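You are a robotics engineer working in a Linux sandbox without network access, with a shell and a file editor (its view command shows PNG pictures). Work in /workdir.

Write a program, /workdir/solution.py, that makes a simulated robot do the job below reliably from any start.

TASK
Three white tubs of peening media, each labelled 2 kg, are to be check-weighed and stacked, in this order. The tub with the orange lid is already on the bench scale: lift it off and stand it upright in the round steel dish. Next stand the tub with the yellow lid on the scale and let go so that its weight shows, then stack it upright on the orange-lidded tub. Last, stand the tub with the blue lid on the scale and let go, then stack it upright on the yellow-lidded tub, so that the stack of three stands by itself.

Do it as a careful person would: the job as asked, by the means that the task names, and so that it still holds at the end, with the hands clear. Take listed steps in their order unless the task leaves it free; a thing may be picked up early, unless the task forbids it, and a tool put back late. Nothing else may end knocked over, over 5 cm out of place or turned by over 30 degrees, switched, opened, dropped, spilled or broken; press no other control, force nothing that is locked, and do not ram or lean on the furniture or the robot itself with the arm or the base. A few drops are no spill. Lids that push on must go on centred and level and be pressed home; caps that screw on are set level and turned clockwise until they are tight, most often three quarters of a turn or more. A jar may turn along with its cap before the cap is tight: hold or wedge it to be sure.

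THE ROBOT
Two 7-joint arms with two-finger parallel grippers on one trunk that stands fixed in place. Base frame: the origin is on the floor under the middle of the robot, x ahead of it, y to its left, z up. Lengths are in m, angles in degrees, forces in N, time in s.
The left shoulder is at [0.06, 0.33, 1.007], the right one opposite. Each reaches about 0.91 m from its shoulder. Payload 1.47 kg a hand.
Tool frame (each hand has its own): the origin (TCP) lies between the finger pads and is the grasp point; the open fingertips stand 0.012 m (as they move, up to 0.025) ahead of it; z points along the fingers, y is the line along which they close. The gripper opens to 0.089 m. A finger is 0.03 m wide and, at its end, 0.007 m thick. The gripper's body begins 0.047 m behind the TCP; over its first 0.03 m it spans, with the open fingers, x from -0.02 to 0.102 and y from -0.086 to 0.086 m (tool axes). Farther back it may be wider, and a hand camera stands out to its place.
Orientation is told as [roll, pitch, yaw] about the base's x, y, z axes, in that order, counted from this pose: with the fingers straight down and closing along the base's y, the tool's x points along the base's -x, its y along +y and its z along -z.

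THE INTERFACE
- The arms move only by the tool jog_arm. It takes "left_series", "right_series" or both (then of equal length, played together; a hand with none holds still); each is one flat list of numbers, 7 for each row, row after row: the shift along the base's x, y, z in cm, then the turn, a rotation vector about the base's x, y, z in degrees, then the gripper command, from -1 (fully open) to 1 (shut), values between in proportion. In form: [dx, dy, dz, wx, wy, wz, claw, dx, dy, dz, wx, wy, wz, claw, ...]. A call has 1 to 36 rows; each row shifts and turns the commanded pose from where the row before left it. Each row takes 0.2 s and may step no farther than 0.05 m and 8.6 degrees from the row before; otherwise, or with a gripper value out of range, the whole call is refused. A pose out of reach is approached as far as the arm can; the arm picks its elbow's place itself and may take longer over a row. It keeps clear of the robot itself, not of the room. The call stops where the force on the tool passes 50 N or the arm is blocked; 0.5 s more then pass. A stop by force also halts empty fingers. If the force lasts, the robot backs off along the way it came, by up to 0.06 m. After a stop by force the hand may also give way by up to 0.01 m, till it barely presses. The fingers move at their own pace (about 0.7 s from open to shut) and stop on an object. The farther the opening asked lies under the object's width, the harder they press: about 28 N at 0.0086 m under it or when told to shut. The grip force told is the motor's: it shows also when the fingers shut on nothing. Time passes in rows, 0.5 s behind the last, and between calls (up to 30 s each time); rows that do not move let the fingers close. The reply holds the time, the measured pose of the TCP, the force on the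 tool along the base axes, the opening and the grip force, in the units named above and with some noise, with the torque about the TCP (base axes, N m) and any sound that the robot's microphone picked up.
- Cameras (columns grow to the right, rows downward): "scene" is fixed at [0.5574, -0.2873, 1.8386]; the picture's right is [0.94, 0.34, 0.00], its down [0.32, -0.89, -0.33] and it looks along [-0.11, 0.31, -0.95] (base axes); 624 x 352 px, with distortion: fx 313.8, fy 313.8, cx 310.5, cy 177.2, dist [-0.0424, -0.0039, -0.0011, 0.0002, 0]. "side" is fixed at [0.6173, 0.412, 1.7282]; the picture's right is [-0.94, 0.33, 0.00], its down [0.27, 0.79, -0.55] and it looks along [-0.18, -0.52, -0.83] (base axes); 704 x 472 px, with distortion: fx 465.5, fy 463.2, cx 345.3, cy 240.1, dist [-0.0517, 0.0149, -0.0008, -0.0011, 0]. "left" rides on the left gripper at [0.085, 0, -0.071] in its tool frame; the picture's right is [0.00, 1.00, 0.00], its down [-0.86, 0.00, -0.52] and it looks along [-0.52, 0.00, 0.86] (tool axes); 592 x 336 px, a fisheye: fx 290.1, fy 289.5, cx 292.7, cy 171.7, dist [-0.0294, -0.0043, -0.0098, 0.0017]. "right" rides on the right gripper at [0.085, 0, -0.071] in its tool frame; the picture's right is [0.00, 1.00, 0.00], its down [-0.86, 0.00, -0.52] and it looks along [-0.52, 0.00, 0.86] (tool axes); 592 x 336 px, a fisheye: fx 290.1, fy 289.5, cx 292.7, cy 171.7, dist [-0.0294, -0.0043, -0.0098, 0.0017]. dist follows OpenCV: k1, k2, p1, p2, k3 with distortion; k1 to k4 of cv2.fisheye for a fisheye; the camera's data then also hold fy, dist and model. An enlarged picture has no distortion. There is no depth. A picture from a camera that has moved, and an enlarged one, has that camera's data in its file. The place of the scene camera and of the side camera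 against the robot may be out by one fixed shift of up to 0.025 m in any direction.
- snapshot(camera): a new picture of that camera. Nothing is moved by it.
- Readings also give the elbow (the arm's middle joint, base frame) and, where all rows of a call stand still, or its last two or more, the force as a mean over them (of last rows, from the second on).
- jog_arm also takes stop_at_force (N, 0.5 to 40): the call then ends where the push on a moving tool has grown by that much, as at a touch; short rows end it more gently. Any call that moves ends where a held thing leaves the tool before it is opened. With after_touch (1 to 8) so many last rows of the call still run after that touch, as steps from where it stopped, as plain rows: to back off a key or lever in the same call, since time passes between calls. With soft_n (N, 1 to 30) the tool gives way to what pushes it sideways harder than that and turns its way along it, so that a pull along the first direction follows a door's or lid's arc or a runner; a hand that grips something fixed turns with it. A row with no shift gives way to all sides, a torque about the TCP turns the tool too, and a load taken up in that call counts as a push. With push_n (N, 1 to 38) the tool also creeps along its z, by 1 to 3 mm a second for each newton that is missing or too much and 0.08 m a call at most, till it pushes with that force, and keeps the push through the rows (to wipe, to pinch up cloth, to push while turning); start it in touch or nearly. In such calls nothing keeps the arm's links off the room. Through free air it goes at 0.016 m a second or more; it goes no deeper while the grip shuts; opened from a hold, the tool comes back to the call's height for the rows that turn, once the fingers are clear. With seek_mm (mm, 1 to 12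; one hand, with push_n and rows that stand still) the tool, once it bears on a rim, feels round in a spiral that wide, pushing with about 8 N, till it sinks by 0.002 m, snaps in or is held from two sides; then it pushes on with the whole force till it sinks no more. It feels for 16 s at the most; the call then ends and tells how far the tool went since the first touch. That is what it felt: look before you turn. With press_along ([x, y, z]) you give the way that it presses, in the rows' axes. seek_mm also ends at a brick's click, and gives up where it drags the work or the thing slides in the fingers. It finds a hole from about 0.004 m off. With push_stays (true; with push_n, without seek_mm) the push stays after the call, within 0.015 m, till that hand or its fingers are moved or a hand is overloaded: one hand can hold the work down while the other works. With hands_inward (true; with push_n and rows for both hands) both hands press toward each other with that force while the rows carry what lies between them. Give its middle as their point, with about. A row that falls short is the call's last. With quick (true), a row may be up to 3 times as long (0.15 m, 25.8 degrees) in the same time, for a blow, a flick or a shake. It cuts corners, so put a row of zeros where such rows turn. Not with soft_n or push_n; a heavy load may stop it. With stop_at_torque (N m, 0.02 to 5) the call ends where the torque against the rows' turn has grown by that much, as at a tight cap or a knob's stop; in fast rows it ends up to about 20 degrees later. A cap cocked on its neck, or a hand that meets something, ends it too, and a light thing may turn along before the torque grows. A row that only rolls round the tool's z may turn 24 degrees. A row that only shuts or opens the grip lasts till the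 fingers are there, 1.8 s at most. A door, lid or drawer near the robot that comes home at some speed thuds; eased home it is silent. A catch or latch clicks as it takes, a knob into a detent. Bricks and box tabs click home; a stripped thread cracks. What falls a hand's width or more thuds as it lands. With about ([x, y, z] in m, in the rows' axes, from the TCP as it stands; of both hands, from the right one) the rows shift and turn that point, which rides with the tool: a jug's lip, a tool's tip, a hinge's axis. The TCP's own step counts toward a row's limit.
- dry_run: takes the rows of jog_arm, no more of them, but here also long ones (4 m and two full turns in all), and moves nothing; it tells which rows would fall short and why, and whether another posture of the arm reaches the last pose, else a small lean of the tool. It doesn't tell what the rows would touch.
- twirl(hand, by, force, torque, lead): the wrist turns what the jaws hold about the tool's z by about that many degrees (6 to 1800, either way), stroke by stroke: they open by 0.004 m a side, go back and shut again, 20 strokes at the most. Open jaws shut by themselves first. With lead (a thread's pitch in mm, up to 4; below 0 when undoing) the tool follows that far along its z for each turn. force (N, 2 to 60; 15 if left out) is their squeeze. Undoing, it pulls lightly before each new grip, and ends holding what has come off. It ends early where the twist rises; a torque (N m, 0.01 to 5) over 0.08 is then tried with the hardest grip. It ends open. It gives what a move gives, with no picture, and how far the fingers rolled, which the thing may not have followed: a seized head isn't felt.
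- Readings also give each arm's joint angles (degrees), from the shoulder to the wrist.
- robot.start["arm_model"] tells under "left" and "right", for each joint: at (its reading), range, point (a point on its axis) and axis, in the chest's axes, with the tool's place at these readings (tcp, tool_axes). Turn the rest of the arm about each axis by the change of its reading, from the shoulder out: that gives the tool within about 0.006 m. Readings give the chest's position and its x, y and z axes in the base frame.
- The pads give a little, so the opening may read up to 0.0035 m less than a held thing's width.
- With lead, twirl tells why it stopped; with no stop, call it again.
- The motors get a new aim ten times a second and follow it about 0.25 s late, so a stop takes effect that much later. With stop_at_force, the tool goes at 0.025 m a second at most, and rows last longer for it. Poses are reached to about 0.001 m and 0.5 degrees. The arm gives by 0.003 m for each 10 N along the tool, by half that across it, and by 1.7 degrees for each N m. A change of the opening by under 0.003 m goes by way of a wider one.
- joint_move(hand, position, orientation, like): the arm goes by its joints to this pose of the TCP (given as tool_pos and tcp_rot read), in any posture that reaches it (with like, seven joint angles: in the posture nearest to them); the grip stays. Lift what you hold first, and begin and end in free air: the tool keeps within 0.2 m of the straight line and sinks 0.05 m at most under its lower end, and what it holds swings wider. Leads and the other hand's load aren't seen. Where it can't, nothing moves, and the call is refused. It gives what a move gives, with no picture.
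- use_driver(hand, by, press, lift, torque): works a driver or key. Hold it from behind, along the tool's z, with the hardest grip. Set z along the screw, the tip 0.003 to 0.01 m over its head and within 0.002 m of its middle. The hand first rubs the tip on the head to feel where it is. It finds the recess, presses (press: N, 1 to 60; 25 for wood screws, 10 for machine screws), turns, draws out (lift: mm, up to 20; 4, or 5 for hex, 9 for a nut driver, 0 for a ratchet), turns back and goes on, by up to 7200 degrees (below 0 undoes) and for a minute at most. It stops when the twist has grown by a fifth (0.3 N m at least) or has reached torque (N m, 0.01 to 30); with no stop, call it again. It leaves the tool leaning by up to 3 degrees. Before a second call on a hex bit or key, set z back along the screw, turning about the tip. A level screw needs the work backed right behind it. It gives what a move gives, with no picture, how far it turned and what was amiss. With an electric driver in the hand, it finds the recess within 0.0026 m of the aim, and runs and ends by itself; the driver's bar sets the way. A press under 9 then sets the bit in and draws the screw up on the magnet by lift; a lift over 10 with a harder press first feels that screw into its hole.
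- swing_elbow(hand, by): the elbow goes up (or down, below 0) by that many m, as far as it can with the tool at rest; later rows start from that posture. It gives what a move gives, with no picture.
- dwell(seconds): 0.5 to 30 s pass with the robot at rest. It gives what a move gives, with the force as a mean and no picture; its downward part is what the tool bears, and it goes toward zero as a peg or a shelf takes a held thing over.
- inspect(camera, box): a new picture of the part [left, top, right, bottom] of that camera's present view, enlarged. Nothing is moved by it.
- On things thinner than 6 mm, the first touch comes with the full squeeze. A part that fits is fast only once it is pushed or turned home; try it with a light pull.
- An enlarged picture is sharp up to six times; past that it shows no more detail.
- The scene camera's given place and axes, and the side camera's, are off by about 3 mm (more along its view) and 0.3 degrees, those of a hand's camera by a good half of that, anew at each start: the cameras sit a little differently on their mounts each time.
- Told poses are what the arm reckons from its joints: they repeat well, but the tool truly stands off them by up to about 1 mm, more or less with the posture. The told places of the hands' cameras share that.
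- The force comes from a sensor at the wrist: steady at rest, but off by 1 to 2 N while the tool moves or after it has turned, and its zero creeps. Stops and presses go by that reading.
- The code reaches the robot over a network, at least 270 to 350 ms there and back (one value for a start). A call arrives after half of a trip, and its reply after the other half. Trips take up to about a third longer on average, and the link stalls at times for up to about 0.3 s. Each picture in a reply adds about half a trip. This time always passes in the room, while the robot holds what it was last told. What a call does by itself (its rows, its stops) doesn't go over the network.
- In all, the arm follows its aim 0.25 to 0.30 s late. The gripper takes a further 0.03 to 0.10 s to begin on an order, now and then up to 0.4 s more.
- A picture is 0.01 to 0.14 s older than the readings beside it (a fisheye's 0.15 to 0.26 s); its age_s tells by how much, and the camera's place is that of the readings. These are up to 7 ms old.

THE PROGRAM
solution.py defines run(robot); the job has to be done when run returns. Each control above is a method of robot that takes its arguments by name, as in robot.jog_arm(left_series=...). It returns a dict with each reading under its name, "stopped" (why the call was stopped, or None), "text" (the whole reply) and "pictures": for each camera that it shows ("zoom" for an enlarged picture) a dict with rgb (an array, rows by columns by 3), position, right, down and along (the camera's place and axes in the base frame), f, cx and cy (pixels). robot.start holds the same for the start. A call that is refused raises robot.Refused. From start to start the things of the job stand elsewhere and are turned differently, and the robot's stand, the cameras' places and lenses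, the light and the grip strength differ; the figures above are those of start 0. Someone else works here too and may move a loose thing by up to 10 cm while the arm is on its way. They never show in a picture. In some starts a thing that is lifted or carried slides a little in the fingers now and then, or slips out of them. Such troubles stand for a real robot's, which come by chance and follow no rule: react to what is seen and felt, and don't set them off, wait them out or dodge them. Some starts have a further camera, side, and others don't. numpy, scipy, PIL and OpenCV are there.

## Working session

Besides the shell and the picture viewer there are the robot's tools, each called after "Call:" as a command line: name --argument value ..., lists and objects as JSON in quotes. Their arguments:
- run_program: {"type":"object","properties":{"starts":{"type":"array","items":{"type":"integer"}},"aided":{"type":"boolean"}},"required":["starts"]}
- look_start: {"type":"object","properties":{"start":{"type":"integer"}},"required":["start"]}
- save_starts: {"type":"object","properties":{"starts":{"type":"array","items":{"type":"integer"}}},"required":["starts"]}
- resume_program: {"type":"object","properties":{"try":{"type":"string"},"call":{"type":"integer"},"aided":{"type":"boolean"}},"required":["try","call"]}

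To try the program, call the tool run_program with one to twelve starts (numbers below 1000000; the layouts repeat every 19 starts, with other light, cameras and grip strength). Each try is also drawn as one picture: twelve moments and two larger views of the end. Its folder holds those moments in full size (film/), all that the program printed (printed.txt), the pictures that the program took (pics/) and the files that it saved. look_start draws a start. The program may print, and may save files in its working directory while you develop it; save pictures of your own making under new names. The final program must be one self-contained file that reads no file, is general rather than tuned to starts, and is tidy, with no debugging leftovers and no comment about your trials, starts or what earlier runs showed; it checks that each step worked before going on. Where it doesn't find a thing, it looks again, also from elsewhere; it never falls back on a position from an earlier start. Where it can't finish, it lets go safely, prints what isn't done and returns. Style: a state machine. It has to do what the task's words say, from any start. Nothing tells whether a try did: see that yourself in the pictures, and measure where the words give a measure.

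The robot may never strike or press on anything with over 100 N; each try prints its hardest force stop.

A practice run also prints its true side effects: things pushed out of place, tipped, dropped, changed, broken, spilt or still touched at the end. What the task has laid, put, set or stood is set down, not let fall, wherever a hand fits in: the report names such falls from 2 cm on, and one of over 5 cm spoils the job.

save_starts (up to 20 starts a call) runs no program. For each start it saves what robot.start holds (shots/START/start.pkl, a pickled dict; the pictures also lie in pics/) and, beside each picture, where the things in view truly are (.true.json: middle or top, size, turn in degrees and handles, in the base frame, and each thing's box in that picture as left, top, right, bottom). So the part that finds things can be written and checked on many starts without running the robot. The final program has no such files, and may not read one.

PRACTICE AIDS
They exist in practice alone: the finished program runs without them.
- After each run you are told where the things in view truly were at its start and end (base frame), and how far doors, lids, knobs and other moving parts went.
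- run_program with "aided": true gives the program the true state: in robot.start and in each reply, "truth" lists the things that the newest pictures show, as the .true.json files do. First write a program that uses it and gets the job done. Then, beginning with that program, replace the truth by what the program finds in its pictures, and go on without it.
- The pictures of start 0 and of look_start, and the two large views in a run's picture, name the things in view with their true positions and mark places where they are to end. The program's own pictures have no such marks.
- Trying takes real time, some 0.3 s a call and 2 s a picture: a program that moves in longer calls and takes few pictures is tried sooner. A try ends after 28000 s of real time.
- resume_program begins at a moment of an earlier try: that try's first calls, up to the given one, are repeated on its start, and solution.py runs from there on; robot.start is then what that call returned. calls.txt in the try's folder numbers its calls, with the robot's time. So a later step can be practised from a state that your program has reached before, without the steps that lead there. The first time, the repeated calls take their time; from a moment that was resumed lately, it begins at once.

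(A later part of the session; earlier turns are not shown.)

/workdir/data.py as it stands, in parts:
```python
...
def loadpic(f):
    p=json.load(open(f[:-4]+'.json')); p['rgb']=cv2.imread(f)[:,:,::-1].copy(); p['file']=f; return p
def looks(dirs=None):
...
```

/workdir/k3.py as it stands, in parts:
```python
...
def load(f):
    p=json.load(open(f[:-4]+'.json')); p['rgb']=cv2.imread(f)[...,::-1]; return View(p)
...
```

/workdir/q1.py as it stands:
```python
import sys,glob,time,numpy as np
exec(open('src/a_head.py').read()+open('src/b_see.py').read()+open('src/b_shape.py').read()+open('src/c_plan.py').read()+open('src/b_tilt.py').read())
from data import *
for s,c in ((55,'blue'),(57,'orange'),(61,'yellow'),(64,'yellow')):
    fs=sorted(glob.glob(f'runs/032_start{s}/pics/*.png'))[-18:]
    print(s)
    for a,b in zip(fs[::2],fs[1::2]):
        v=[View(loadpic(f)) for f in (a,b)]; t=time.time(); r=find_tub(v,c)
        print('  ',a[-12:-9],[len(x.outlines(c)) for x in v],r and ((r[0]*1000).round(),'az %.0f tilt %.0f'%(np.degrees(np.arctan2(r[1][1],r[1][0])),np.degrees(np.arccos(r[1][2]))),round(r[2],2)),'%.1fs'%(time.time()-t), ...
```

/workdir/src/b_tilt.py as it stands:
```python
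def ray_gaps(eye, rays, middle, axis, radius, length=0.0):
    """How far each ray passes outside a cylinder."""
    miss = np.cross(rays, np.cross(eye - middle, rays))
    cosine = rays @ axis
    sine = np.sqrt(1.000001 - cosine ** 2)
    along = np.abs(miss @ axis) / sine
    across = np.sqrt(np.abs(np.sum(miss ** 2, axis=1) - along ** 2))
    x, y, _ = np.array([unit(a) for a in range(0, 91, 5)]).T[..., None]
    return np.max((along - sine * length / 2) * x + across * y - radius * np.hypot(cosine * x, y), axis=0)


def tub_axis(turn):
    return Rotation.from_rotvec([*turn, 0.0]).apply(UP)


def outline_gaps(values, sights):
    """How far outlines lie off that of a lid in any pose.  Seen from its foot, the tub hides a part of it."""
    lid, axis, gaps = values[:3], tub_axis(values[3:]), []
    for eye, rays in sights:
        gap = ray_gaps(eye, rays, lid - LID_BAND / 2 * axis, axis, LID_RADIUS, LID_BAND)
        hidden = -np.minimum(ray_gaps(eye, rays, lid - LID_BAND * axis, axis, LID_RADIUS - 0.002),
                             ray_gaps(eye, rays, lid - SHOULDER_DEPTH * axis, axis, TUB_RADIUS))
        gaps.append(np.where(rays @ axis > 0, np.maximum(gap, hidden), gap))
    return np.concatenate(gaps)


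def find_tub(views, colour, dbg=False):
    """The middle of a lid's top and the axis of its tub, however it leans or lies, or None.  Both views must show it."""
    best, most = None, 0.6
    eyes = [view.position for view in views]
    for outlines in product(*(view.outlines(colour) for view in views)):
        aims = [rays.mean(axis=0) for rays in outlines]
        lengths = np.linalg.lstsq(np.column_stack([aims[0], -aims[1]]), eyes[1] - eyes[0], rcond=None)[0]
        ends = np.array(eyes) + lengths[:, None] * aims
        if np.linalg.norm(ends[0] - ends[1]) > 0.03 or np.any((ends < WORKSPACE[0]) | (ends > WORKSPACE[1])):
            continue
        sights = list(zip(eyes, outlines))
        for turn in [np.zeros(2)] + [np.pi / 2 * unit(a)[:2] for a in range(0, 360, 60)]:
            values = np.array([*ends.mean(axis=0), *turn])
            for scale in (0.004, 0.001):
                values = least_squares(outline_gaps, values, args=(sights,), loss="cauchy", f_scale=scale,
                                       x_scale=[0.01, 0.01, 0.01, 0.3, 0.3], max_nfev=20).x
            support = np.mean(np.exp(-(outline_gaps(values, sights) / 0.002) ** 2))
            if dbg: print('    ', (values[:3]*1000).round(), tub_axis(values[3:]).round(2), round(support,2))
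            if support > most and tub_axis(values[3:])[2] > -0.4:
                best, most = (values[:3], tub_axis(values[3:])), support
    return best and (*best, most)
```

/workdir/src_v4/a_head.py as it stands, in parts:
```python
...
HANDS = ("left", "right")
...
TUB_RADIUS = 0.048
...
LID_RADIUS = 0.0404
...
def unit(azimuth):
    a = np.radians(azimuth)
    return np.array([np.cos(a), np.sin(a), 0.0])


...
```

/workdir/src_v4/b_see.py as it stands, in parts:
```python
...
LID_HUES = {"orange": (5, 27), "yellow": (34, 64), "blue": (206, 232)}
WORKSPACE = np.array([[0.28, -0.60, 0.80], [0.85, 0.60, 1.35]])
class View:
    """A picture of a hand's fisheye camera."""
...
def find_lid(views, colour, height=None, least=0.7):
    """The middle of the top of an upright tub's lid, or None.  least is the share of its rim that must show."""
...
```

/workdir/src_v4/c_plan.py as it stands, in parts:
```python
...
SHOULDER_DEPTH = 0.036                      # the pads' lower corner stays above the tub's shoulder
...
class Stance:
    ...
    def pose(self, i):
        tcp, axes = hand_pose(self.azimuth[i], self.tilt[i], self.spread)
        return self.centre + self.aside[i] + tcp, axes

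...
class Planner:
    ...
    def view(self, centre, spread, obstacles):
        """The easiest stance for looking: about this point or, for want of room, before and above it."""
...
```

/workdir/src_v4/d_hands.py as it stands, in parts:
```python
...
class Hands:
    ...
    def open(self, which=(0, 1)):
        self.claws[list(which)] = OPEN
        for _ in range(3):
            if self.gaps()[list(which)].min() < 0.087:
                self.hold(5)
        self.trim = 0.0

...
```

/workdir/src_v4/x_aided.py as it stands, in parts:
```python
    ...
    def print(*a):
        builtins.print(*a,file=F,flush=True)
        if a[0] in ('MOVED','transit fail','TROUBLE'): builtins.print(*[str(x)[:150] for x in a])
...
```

View /tmp/m.png

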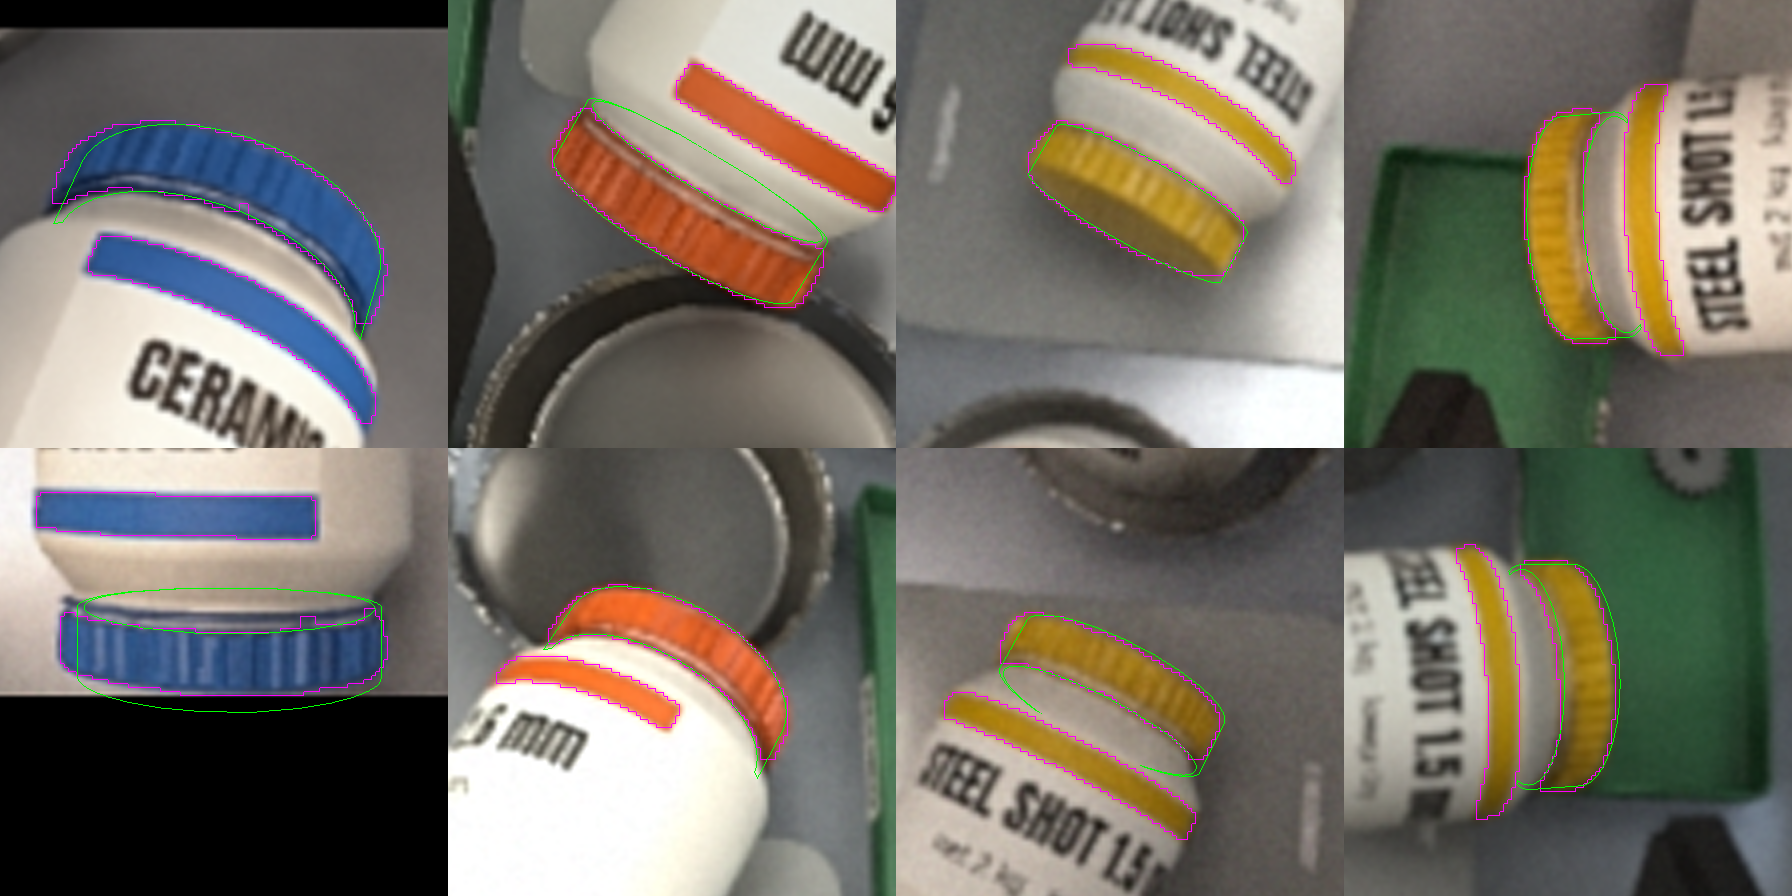

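```bash
cd /workdir && python3 - <<'EOF'
s=open('src/b_tilt.py').read()
s=s[:s.index('def outline_gaps')]+'''def outline_gaps(values, sights):
    """How far outlines lie off that of a lid in any pose.  Seen from its foot, the tub hides a part of it."""
    lid, axis, gaps = values[:3], tub_axis(values[3:]), []
    for eye, rays in sights:
        gap = ray_gaps(eye, rays, lid - BAND / 2 * axis, axis, LID_RADIUS, BAND)
        hidden = -np.minimum(ray_gaps(eye, rays, lid - BAND * axis, axis, LID_RADIUS + 0.0005),
                             ray_gaps(eye, rays, lid - SHOULDER_DEPTH * axis, axis, TUB_RADIUS))
        gaps.append(np.where(rays @ axis > 0, np.maximum(gap, hidden), gap))
    return np.concatenate(gaps)


def find_tub(views, colour, dbg=False):
    """The middle of a lid's top and the axis of its tub, however it leans or lies, or None.  Both views must show it."""
    best, most = None, MOST
    eyes = np.array([view.position for view in views])
    for outlines in product(*(view.outlines(colour) for view in views)):
        aims = np.array([rays.mean(axis=0) for rays in outlines])
        ends = eyes + aims * np.linalg.lstsq(aims.T * [1, -1], eyes[1] - eyes[0], rcond=None)[0][:, None]
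        if np.linalg.norm(ends[0] - ends[1]) > 0.03 or np.any((ends < WORKSPACE[0]) | (ends > WORKSPACE[1])):
            continue
        sights = list(zip(eyes, outlines))
        for turn in [np.zeros(2)] + [1.4 * unit(a)[:2] for a in range(0, 360, STEP)]:
            values = np.array([*ends.mean(axis=0), *turn])
            for scale in (0.004, 0.001):
                values = least_squares(outline_gaps, values, args=(sights,), loss="cauchy", f_scale=scale,
                                       x_scale=[0.01, 0.01, 0.01, 0.3, 0.3], max_nfev=NF).x
            lid, axis = values[:3], tub_axis(values[3:])
            support = min(np.mean(np.exp(-(outline_gaps(values, [sight]) / 0.003) ** 2)) for sight in sights)
            if dbg: print('    ', (values[:3]*1000).round(), tub_axis(values[3:]).round(2), round(support,2))
            if support > most and axis[2] > -0.35 and np.linalg.norm(lid - ends[0]) < 0.05:
                best, most = (lid, axis), support
    return best and (*best, most)
BAND=0.018; MOST=0.4; STEP=90; NF=15
'''
s=s.replace('''    x, y, _ = np.array([unit(a) for a in range(0, 91, 5)]).T[..., None]
''','''    x = np.cos(np.linspace(0, np.pi / 2, 16))[:, None]
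    y = x[::-1]
''')
open('src/b_tilt.py','w').write(s)
EOF
sed -i "s/round(r\[2\],2))/float(round(r[2],2)))/; s/(r\[0\]\*1000).round(),/(r[0]*1000).round().tolist(),/" q1.py; python3 q1.py
```

```text
55
   156 [3, 3] ([642.0, -347.0, 886.0], 'az -65 tilt 90', 0.75) 1.8s 
   159 [2, 3] ([639.0, -342.0, 891.0], 'az -67 tilt 98', 0.76) 0.8s 
   163 [2, 3] None 0.0s 
   166 [2, 3] ([642.0, -345.0, 890.0], 'az -65 tilt 93', 0.88) 0.3s 
   169 [2, 2] None 0.4s 
   173 [1, 2] None 0.0s 
   176 [2, 2] None 0.0s 
   179 [2, 2] ([614.0, -317.0, 940.0], 'az -61 tilt 106', 0.43) 0.4s 
   183 [3, 1] None 0.4s 
57
   034 [2, 2] ([673.0, 3.0, 908.0], 'az 65 tilt 84', 0.8) 2.0s 
   038 [2, 1] ([672.0, 1.0, 911.0], 'az 64 tilt 86', 0.91) 0.9s 
   041 [2, 2] ([672.0, -4.0, 912.0], 'az 64 tilt 92', 0.9) 1.5s 
   045 [0, 1] None 0.0s 
   049 [2, 2] ([662.0, -18.0, 920.0], 'az -116 tilt 87', 0.78) 0.4s 
   053 [1, 1] ([672.0, -2.0, 911.0], 'az 65 tilt 91', 0.92) 0.4s 
   056 [1, 1] ([670.0, -4.0, 916.0], 'az 64 tilt 92', 0.93) 0.4s 
   061 [0, 1] None 0.0s 
   065 [2, 0] None 0.0s 
61
   142 [2, 2] ([638.0, -24.0, 915.0], 'az 67 tilt 92', 0.88) 1.6s 
   145 [2, 2] ([639.0, -23.0, 915.0], 'az 67 tilt 91', 0.9) 1.7s 
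   149 [2, 2] ([639.0, -24.0, 914.0], 'az 66 tilt 93', 0.84) 1.5s 
   152 [1, 2] ([611.0, -72.0, 941.0], 'az -108 tilt 106', 0.49) 0.8s 
   155 [1, 1] ([638.0, -21.0, 918.0], 'az 66 tilt 91', 0.91) 0.4s 
   159 [2, 2] ([636.0, -24.0, 915.0], 'az 67 tilt 92', 0.81) 1.6s 
   162 [1, 2] ([631.0, -39.0, 917.0], 'az -113 tilt 90', 0.77) 0.8s 
   165 [0, 1] None 0.0s 
   169 [1, 0] None 0.0s 
64
   180 [2, 2] ([667.0, -78.0, 910.0], 'az 10 tilt 88', 0.83) 2.5s 
   183 [2, 2] ([662.0, -78.0, 919.0], 'az 7 tilt 91', 0.82) 1.3s 
   186 [2, 0] None 0.0s 
   189 [1, 2] ([633.0, -87.0, 939.0], 'az 0 tilt 78', 0.41) 1.2s 
   193 [1, 0] None 0.0s 
   196 [2, 2] ([661.0, -78.0, 921.0], 'az 7 tilt 93', 0.73) 1.7s 
   199 [1, 2] ([662.0, -76.0, 921.0], 'az 9 tilt 91', 0.86) 0.6s 
   203 [0, 1] None 0.0s 
   206 [0, 0] None 0.0s 
```

```bash
cd /workdir && sed -i 's/values = np.array(\[\*ends.mean(axis=0), \*turn\])/values = np.array([*ends.mean(axis=0) + 0.02 * (tub_axis(turn) - UP), *turn])/; s/MOST=0.4; STEP=90/MOST=0.6; STEP=60/; s/1.4 \* unit/1.5 * unit/' src/b_tilt.py && python3 q1.py | grep -v None
cat > q3.py <<'EOF'
import sys,glob,time,numpy as np
exec(open('src/a_head.py').read()+open('src/b_see.py').read()+open('src/b_shape.py').read()+open('src/c_plan.py').read()+open('src/b_tilt.py').read())
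from data import *
from multiprocessing import Pool
L=[l for l in looks(sorted(glob.glob('runs/042_start*'))) if l['tag'].split()[0] in('approach','verify') and l['tag'].split()[1] in LID_HUES]
def f(l):
    c=l['tag'].split()[1]; v=[View(loadpic(l['files'][h])) for h in HANDS]; r=find_tub(v,c); u=find_lid(v,c)
    return l['dir'][-2:],l['files']['left'][-12:-9],l['tag'],r and (((r[0]-l['W'][c])*1000).round().tolist(),round(float(np.degrees(np.arccos(r[1][2])))),round(float(r[2]),2)),u is not None and ((u-l['W'][c])*1000).round().tolist()
with Pool(4) as p: R=p.map(f,L)
ok=[r for r in R if r[3] and r[3][1]<8]
print(len(R),len(ok),'tilt pct',np.percentile([r[3][1] for r in ok],[50,90,100]),'support',np.percentile([r[3][2] for r in ok],[0,10,50]))
E=np.array([r[3][0] for r in ok]); print('err mean',E.mean(0),'sd',E.std(0)); E=np.array([r[4] for r in ok if r[4]]); print('mono',E.mean(0),E.std(0))
for r in R:
    if r not in ok: print(*r)
EOF
nproc; python3 q3.py
```

```text
55
   156 [3, 3] ([642.0, -347.0, 886.0], 'az -65 tilt 90', 0.75) 4.0s 
   159 [2, 3] ([639.0, -342.0, 891.0], 'az -67 tilt 98', 0.76) 1.5s 
   166 [2, 3] ([642.0, -345.0, 890.0], 'az -65 tilt 93', 0.88) 0.5s 
57
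   034 [2, 2] ([673.0, 3.0, 908.0], 'az 65 tilt 84', 0.8) 2.3s 
   038 [2, 1] ([672.0, 1.0, 911.0], 'az 64 tilt 86', 0.91) 1.1s 
   041 [2, 2] ([672.0, -4.0, 912.0], 'az 64 tilt 92', 0.9) 2.1s 
   049 [2, 2] ([669.0, -2.0, 919.0], 'az 65 tilt 93', 0.79) 0.5s 
   053 [1, 1] ([672.0, -2.0, 911.0], 'az 65 tilt 91', 0.92) 0.5s 
   056 [1, 1] ([670.0, -4.0, 916.0], 'az 64 tilt 92', 0.93) 0.5s 
61
   142 [2, 2] ([638.0, -24.0, 915.0], 'az 67 tilt 92', 0.88) 2.9s 
   145 [2, 2] ([639.0, -23.0, 915.0], 'az 67 tilt 91', 0.9) 2.4s 
   149 [2, 2] ([639.0, -24.0, 914.0], 'az 66 tilt 93', 0.84) 2.0s 
   155 [1, 1] ([638.0, -21.0, 918.0], 'az 66 tilt 91', 0.91) 0.5s 
   159 [2, 2] ([636.0, -24.0, 915.0], 'az 67 tilt 92', 0.81) 2.0s 
   162 [1, 2] ([639.0, -23.0, 916.0], 'az 67 tilt 92', 0.88) 1.0s 
64
   180 [2, 2] ([667.0, -78.0, 910.0], 'az 10 tilt 88', 0.83) 2.3s 
   183 [2, 2] ([662.0, -78.0, 919.0], 'az 7 tilt 91', 0.82) 1.8s 
   196 [2, 2] ([661.0, -78.0, 921.0], 'az 7 tilt 93', 0.73) 1.7s 
   199 [1, 2] ([662.0, -76.0, 921.0], 'az 9 tilt 91', 0.86) 0.5s 
2
137 74 tilt pct [4.5 7.  7. ] support [0.66 0.86 0.96]
err mean [ 1.24324324  0.37837838 -0.66216216] sd [1.10050125 1.33257222 1.13037936]
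mono [ 0.93243243  0.62162162 -1.17567568] [1.14291095 1.13545684 1.18957303]
44 044 verify orange ([-1.0, 2.0, 1.0], 8, 0.83) [0.0, 0.0, 1.0]
44 056 approach yellow ([2.0, -3.0, -0.0], 8, 0.78) [1.0, -0.0, 0.0]
44 092 approach yellow ([0.0, 2.0, -1.0], 9, 0.8) [1.0, -0.0, 1.0]
44 119 verify yellow ([2.0, -2.0, -1.0], 8, 0.79) [1.0, -0.0, 0.0]
44 144 verify blue ([0.0, 3.0, 0.0], 11, 0.96) [0.0, 2.0, -3.0]
44 246 verify blue None [0.0, 0.0, -0.0]
46 209 verify blue None [1.0, 0.0, -3.0]
47 060 approach yellow ([-0.0, -1.0, -2.0], 14, 0.76) [2.0, 1.0, -2.0]
47 120 verify yellow ([2.0, -1.0, 1.0], 8, 0.93) [2.0, -0.0, -1.0]
47 244 verify blue None [1.0, -1.0, -6.0]
55 012 approach orange ([-1.0, -3.0, -1.0], 8, 0.91) [-0.0, -2.0, -0.0]
55 015 approach orange ([-2.0, -3.0, -2.0], 12, 0.85) [-0.0, -2.0, -1.0]
55 030 verify orange ([-3.0, -3.0, -1.0], 18, 0.92) [-0.0, -2.0, -0.0]
55 070 verify orange ([-2.0, -3.0, -2.0], 11, 0.87) [-1.0, -2.0, -1.0]
55 078 approach yellow ([-2.0, -4.0, 1.0], 11, 0.84) [0.0, -2.0, -0.0]
55 081 approach yellow ([-2.0, -4.0, 1.0], 11, 0.87) [-0.0, -3.0, -1.0]
55 110 verify yellow ([-1.0, -4.0, 2.0], 11, 0.82) [1.0, -2.0, -0.0]
55 117 approach yellow ([-2.0, -3.0, 0.0], 11, 0.89) [-0.0, -2.0, -0.0]
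55 142 verify yellow ([-1.0, -4.0, 0.0], 10, 0.84) [0.0, -3.0, -1.0]
55 211 verify blue None [2.0, -1.0, -5.0]
57 012 approach orange ([0.0, -1.0, 1.0], 10, 0.86) [0.0, -3.0, 1.0]
57 015 approach orange ([-0.0, -0.0, 2.0], 13, 0.81) [0.0, -3.0, 1.0]
57 043 verify orange ([1.0, -1.0, 1.0], 9, 0.9) [1.0, -2.0, 1.0]
57 051 approach yellow ([-0.0, 1.0, 0.0], 16, 0.78) [1.0, -3.0, 2.0]
57 055 approach yellow ([-0.0, 1.0, -0.0], 17, 0.78) [0.0, -3.0, 1.0]
57 093 approach yellow ([-1.0, 0.0, 0.0], 14, 0.81) [0.0, -2.0, 1.0]
57 119 verify yellow ([0.0, 0.0, 0.0], 12, 0.85) [1.0, -2.0, 1.0]
57 126 approach blue ([-0.0, -1.0, 1.0], 11, 0.86) [1.0, -2.0, 0.0]
57 129 approach blue ([-0.0, -1.0, 1.0], 11, 0.86) [1.0, -2.0, 0.0]
57 156 verify blue ([1.0, -1.0, 1.0], 9, 0.91) [2.0, -2.0, 0.0]
57 163 approach blue ([0.0, -1.0, 1.0], 10, 0.88) [2.0, -2.0, 0.0]
57 178 verify blue ([1.0, -2.0, -1.0], 10, 0.93) [2.0, -3.0, -1.0]
57 185 approach blue ([1.0, -1.0, -0.0], 8, 0.92) [1.0, -2.0, 0.0]
57 199 verify blue ([2.0, -22.0, -20.0], 17, 0.9) [2.0, -19.0, -24.0]
57 206 approach blue ([2.0, -20.0, -22.0], 13, 0.83) [1.0, -17.0, -21.0]
57 219 verify blue ([3.0, -20.0, -21.0], 12, 0.79) [2.0, -17.0, -19.0]
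57 226 approach blue ([3.0, -20.0, -20.0], 12, 0.82) [1.0, -17.0, -19.0]
57 239 verify blue ([2.0, -20.0, -20.0], 12, 0.84) [2.0, -18.0, -18.0]
57 246 approach blue ([2.0, -20.0, -20.0], 12, 0.81) [1.0, -17.0, -19.0]
57 259 verify blue ([3.0, -19.0, -20.0], 12, 0.8) [2.0, -16.0, -18.0]
57 265 approach blue ([3.0, -19.0, -19.0], 12, 0.8) [2.0, -16.0, -18.0]
57 278 verify blue ([3.0, -19.0, -20.0], 12, 0.81) [3.0, -18.0, -17.0]
57 285 approach blue ([3.0, -19.0, -19.0], 12, 0.82) [2.0, -17.0, -18.0]
57 298 verify blue ([2.0, -19.0, -19.0], 12, 0.81) [1.0, -16.0, -18.0]
57 304 approach blue ([2.0, -19.0, -20.0], 11, 0.81) [1.0, -16.0, -18.0]
57 317 verify blue ([3.0, -19.0, -19.0], 11, 0.81) [1.0, -16.0, -17.0]
57 324 approach blue ([3.0, -19.0, -19.0], 12, 0.81) [2.0, -16.0, -17.0]
57 336 verify blue ([2.0, -18.0, -18.0], 12, 0.81) [1.0, -16.0, -17.0]
57 343 approach blue ([2.0, -18.0, -18.0], 11, 0.82) [1.0, -16.0, -17.0]
57 355 verify blue ([3.0, -18.0, -19.0], 11, 0.82) [1.0, -16.0, -17.0]
58 191 verify blue None [-0.0, 1.0, -1.0]
61 202 verify blue None [3.0, 0.0, -4.0]
64 012 approach orange ([3.0, 2.0, -0.0], 8, 0.95) [2.0, 1.0, -1.0]
64 015 approach orange ([3.0, 2.0, 0.0], 8, 0.96) [3.0, 1.0, -1.0]
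64 041 verify orange ([3.0, 2.0, -0.0], 8, 0.96) [2.0, 0.0, -1.0]
64 082 verify yellow ([2.0, 3.0, -2.0], 8, 0.95) [2.0, 1.0, -1.0]
64 144 approach blue ([0.0, 3.0, 0.0], 9, 0.94) [1.0, 2.0, -2.0]
64 166 verify blue ([0.0, 3.0, 0.0], 10, 0.94) [1.0, 2.0, -2.0]
64 173 approach blue ([1.0, 3.0, -0.0], 8, 0.94) [1.0, 2.0, -2.0]
64 195 verify blue ([-1.0, 4.0, 1.0], 10, 0.94) [0.0, 3.0, -2.0]
64 202 approach blue ([-1.0, 3.0, -0.0], 8, 0.96) [0.0, 3.0, -1.0]
64 219 verify blue ([-1.0, 3.0, 1.0], 9, 0.96) [0.0, 3.0, -2.0]
64 250 verify blue None [2.0, 2.0, -0.0]
```

```bash
cd /workdir && python3 - <<'EOF'
import json,glob
for k in range(19):
    T=json.load(open(f'shots/{k}/pics/000_scene.true.json')); T=T if isinstance(T,list) else T['things']
    print(k,[(t['name'][:4],round(t['centre'][0]*1000),round(t['centre'][1]*1000),t['yaw']) if 'scale' in t['name'] else (t['name'][:4],round(t['centre'][0]*1000),round(t['centre'][1]*1000)) for t in T])
EOF
cat ed.py
```

```text
0 [('coar', 630, -120), ('stee', 650, 60), ('fine', 650, 200), ('benc', 630, -120, -90.0), ('cera', 640, -280)]
def sub(f,a,b):
    f='/workdir/src/'+f; s=open(f).read(); assert s.count(a)==1,(f,a,s.count(a)); open(f,'w').write(s.replace(a,b))Traceback (most recent call last):
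  File "<stdin>", line 4, in <module>
KeyError: 'yaw'
```

```bash
cd /workdir && python3 - <<'EOF'
import json,glob
for k in range(19):
    T=json.load(open(f'shots/{k}/pics/000_scene.true.json')); T=T if isinstance(T,list) else T['things']
    D={t['name'][:4]:t for t in T}
    print(k,*[f"{n} {D[n]['centre'][0]*1000:.0f},{D[n]['centre'][1]*1000:.0f}" for n in('cera','benc','stee','fine') if n in D],D['benc'].get('yaw'),D['benc']['size'])
EOF
```

```text
0 cera 640,-280 benc 630,-120 stee 650,60 fine 650,200 -90.0 [0.17, 0.22, 0.018]Traceback (most recent call last):
  File "<stdin>", line 5, in <module>
KeyError: 'size'
```

```bash
cd /workdir && python3 - <<'EOF'
import json,glob
for k in range(19):
    D={}
    for f in glob.glob(f'shots/{k}/pics/*.true.json'):
        T=json.load(open(f)); T=T if isinstance(T,list) else T['things']
        for t in T:
            if 'centre' in t and ('yaw' in t or t['name'][:4] not in D): D[t['name'][:4]]=t
    print(k,*[f"{n} {D[n]['centre'][0]*1000:.0f},{D[n]['centre'][1]*1000:.0f}" for n in('cera','benc','stee','fine') if n in D],D['benc'].get('yaw'))
EOF
```

```text
0 cera 640,-280 benc 630,-120 stee 650,60 fine 650,200 -90.0
1 cera 590,-280 benc 580,-120 stee 600,60 fine 600,200 -90.0
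2 cera 540,-280 benc 530,-120 stee 550,60 fine 550,200 -90.0
3 cera 540,-230 benc 530,-70 stee 550,110 fine 550,250 -90.0
4 cera 640,-230 benc 630,-70 stee 650,110 fine 650,250 -90.0
5 cera 590,-230 benc 580,-70 stee 600,110 fine 600,250 -90.0
6 cera 590,-280 benc 580,-120 stee 600,60 fine 600,200 -90.0
7 cera 540,-280 benc 530,-120 stee 550,60 fine 550,200 -90.0
8 cera 540,-230 benc 530,-70 stee 550,110 fine 550,250 -90.0
9 cera 640,-230 benc 630,-70 stee 650,110 fine 650,250 -90.0
10 cera 590,-230 benc 580,-70 stee 600,110 fine 600,250 -90.0
11 cera 590,-280 benc 580,-120 stee 600,60 fine 600,200 -90.0
12 cera 540,-280 benc 530,-120 stee 550,60 fine 550,200 -90.0
13 cera 540,-230 benc 530,-70 stee 550,110 fine 550,250 -90.0
14 cera 640,-230 benc 630,-70 stee 650,110 fine 650,250 -90.0
15 cera 590,-230 benc 580,-70 stee 600,110 fine 600,250 -90.0
16 cera 640,-230 benc 630,-70 stee 650,110 fine 650,250 -90.0
17 cera 590,-230 benc 580,-70 stee 600,110 fine 600,250 -90.0
18 cera 590,-230 benc 580,-70 stee 600,110 fine 600,250 -90.0
```

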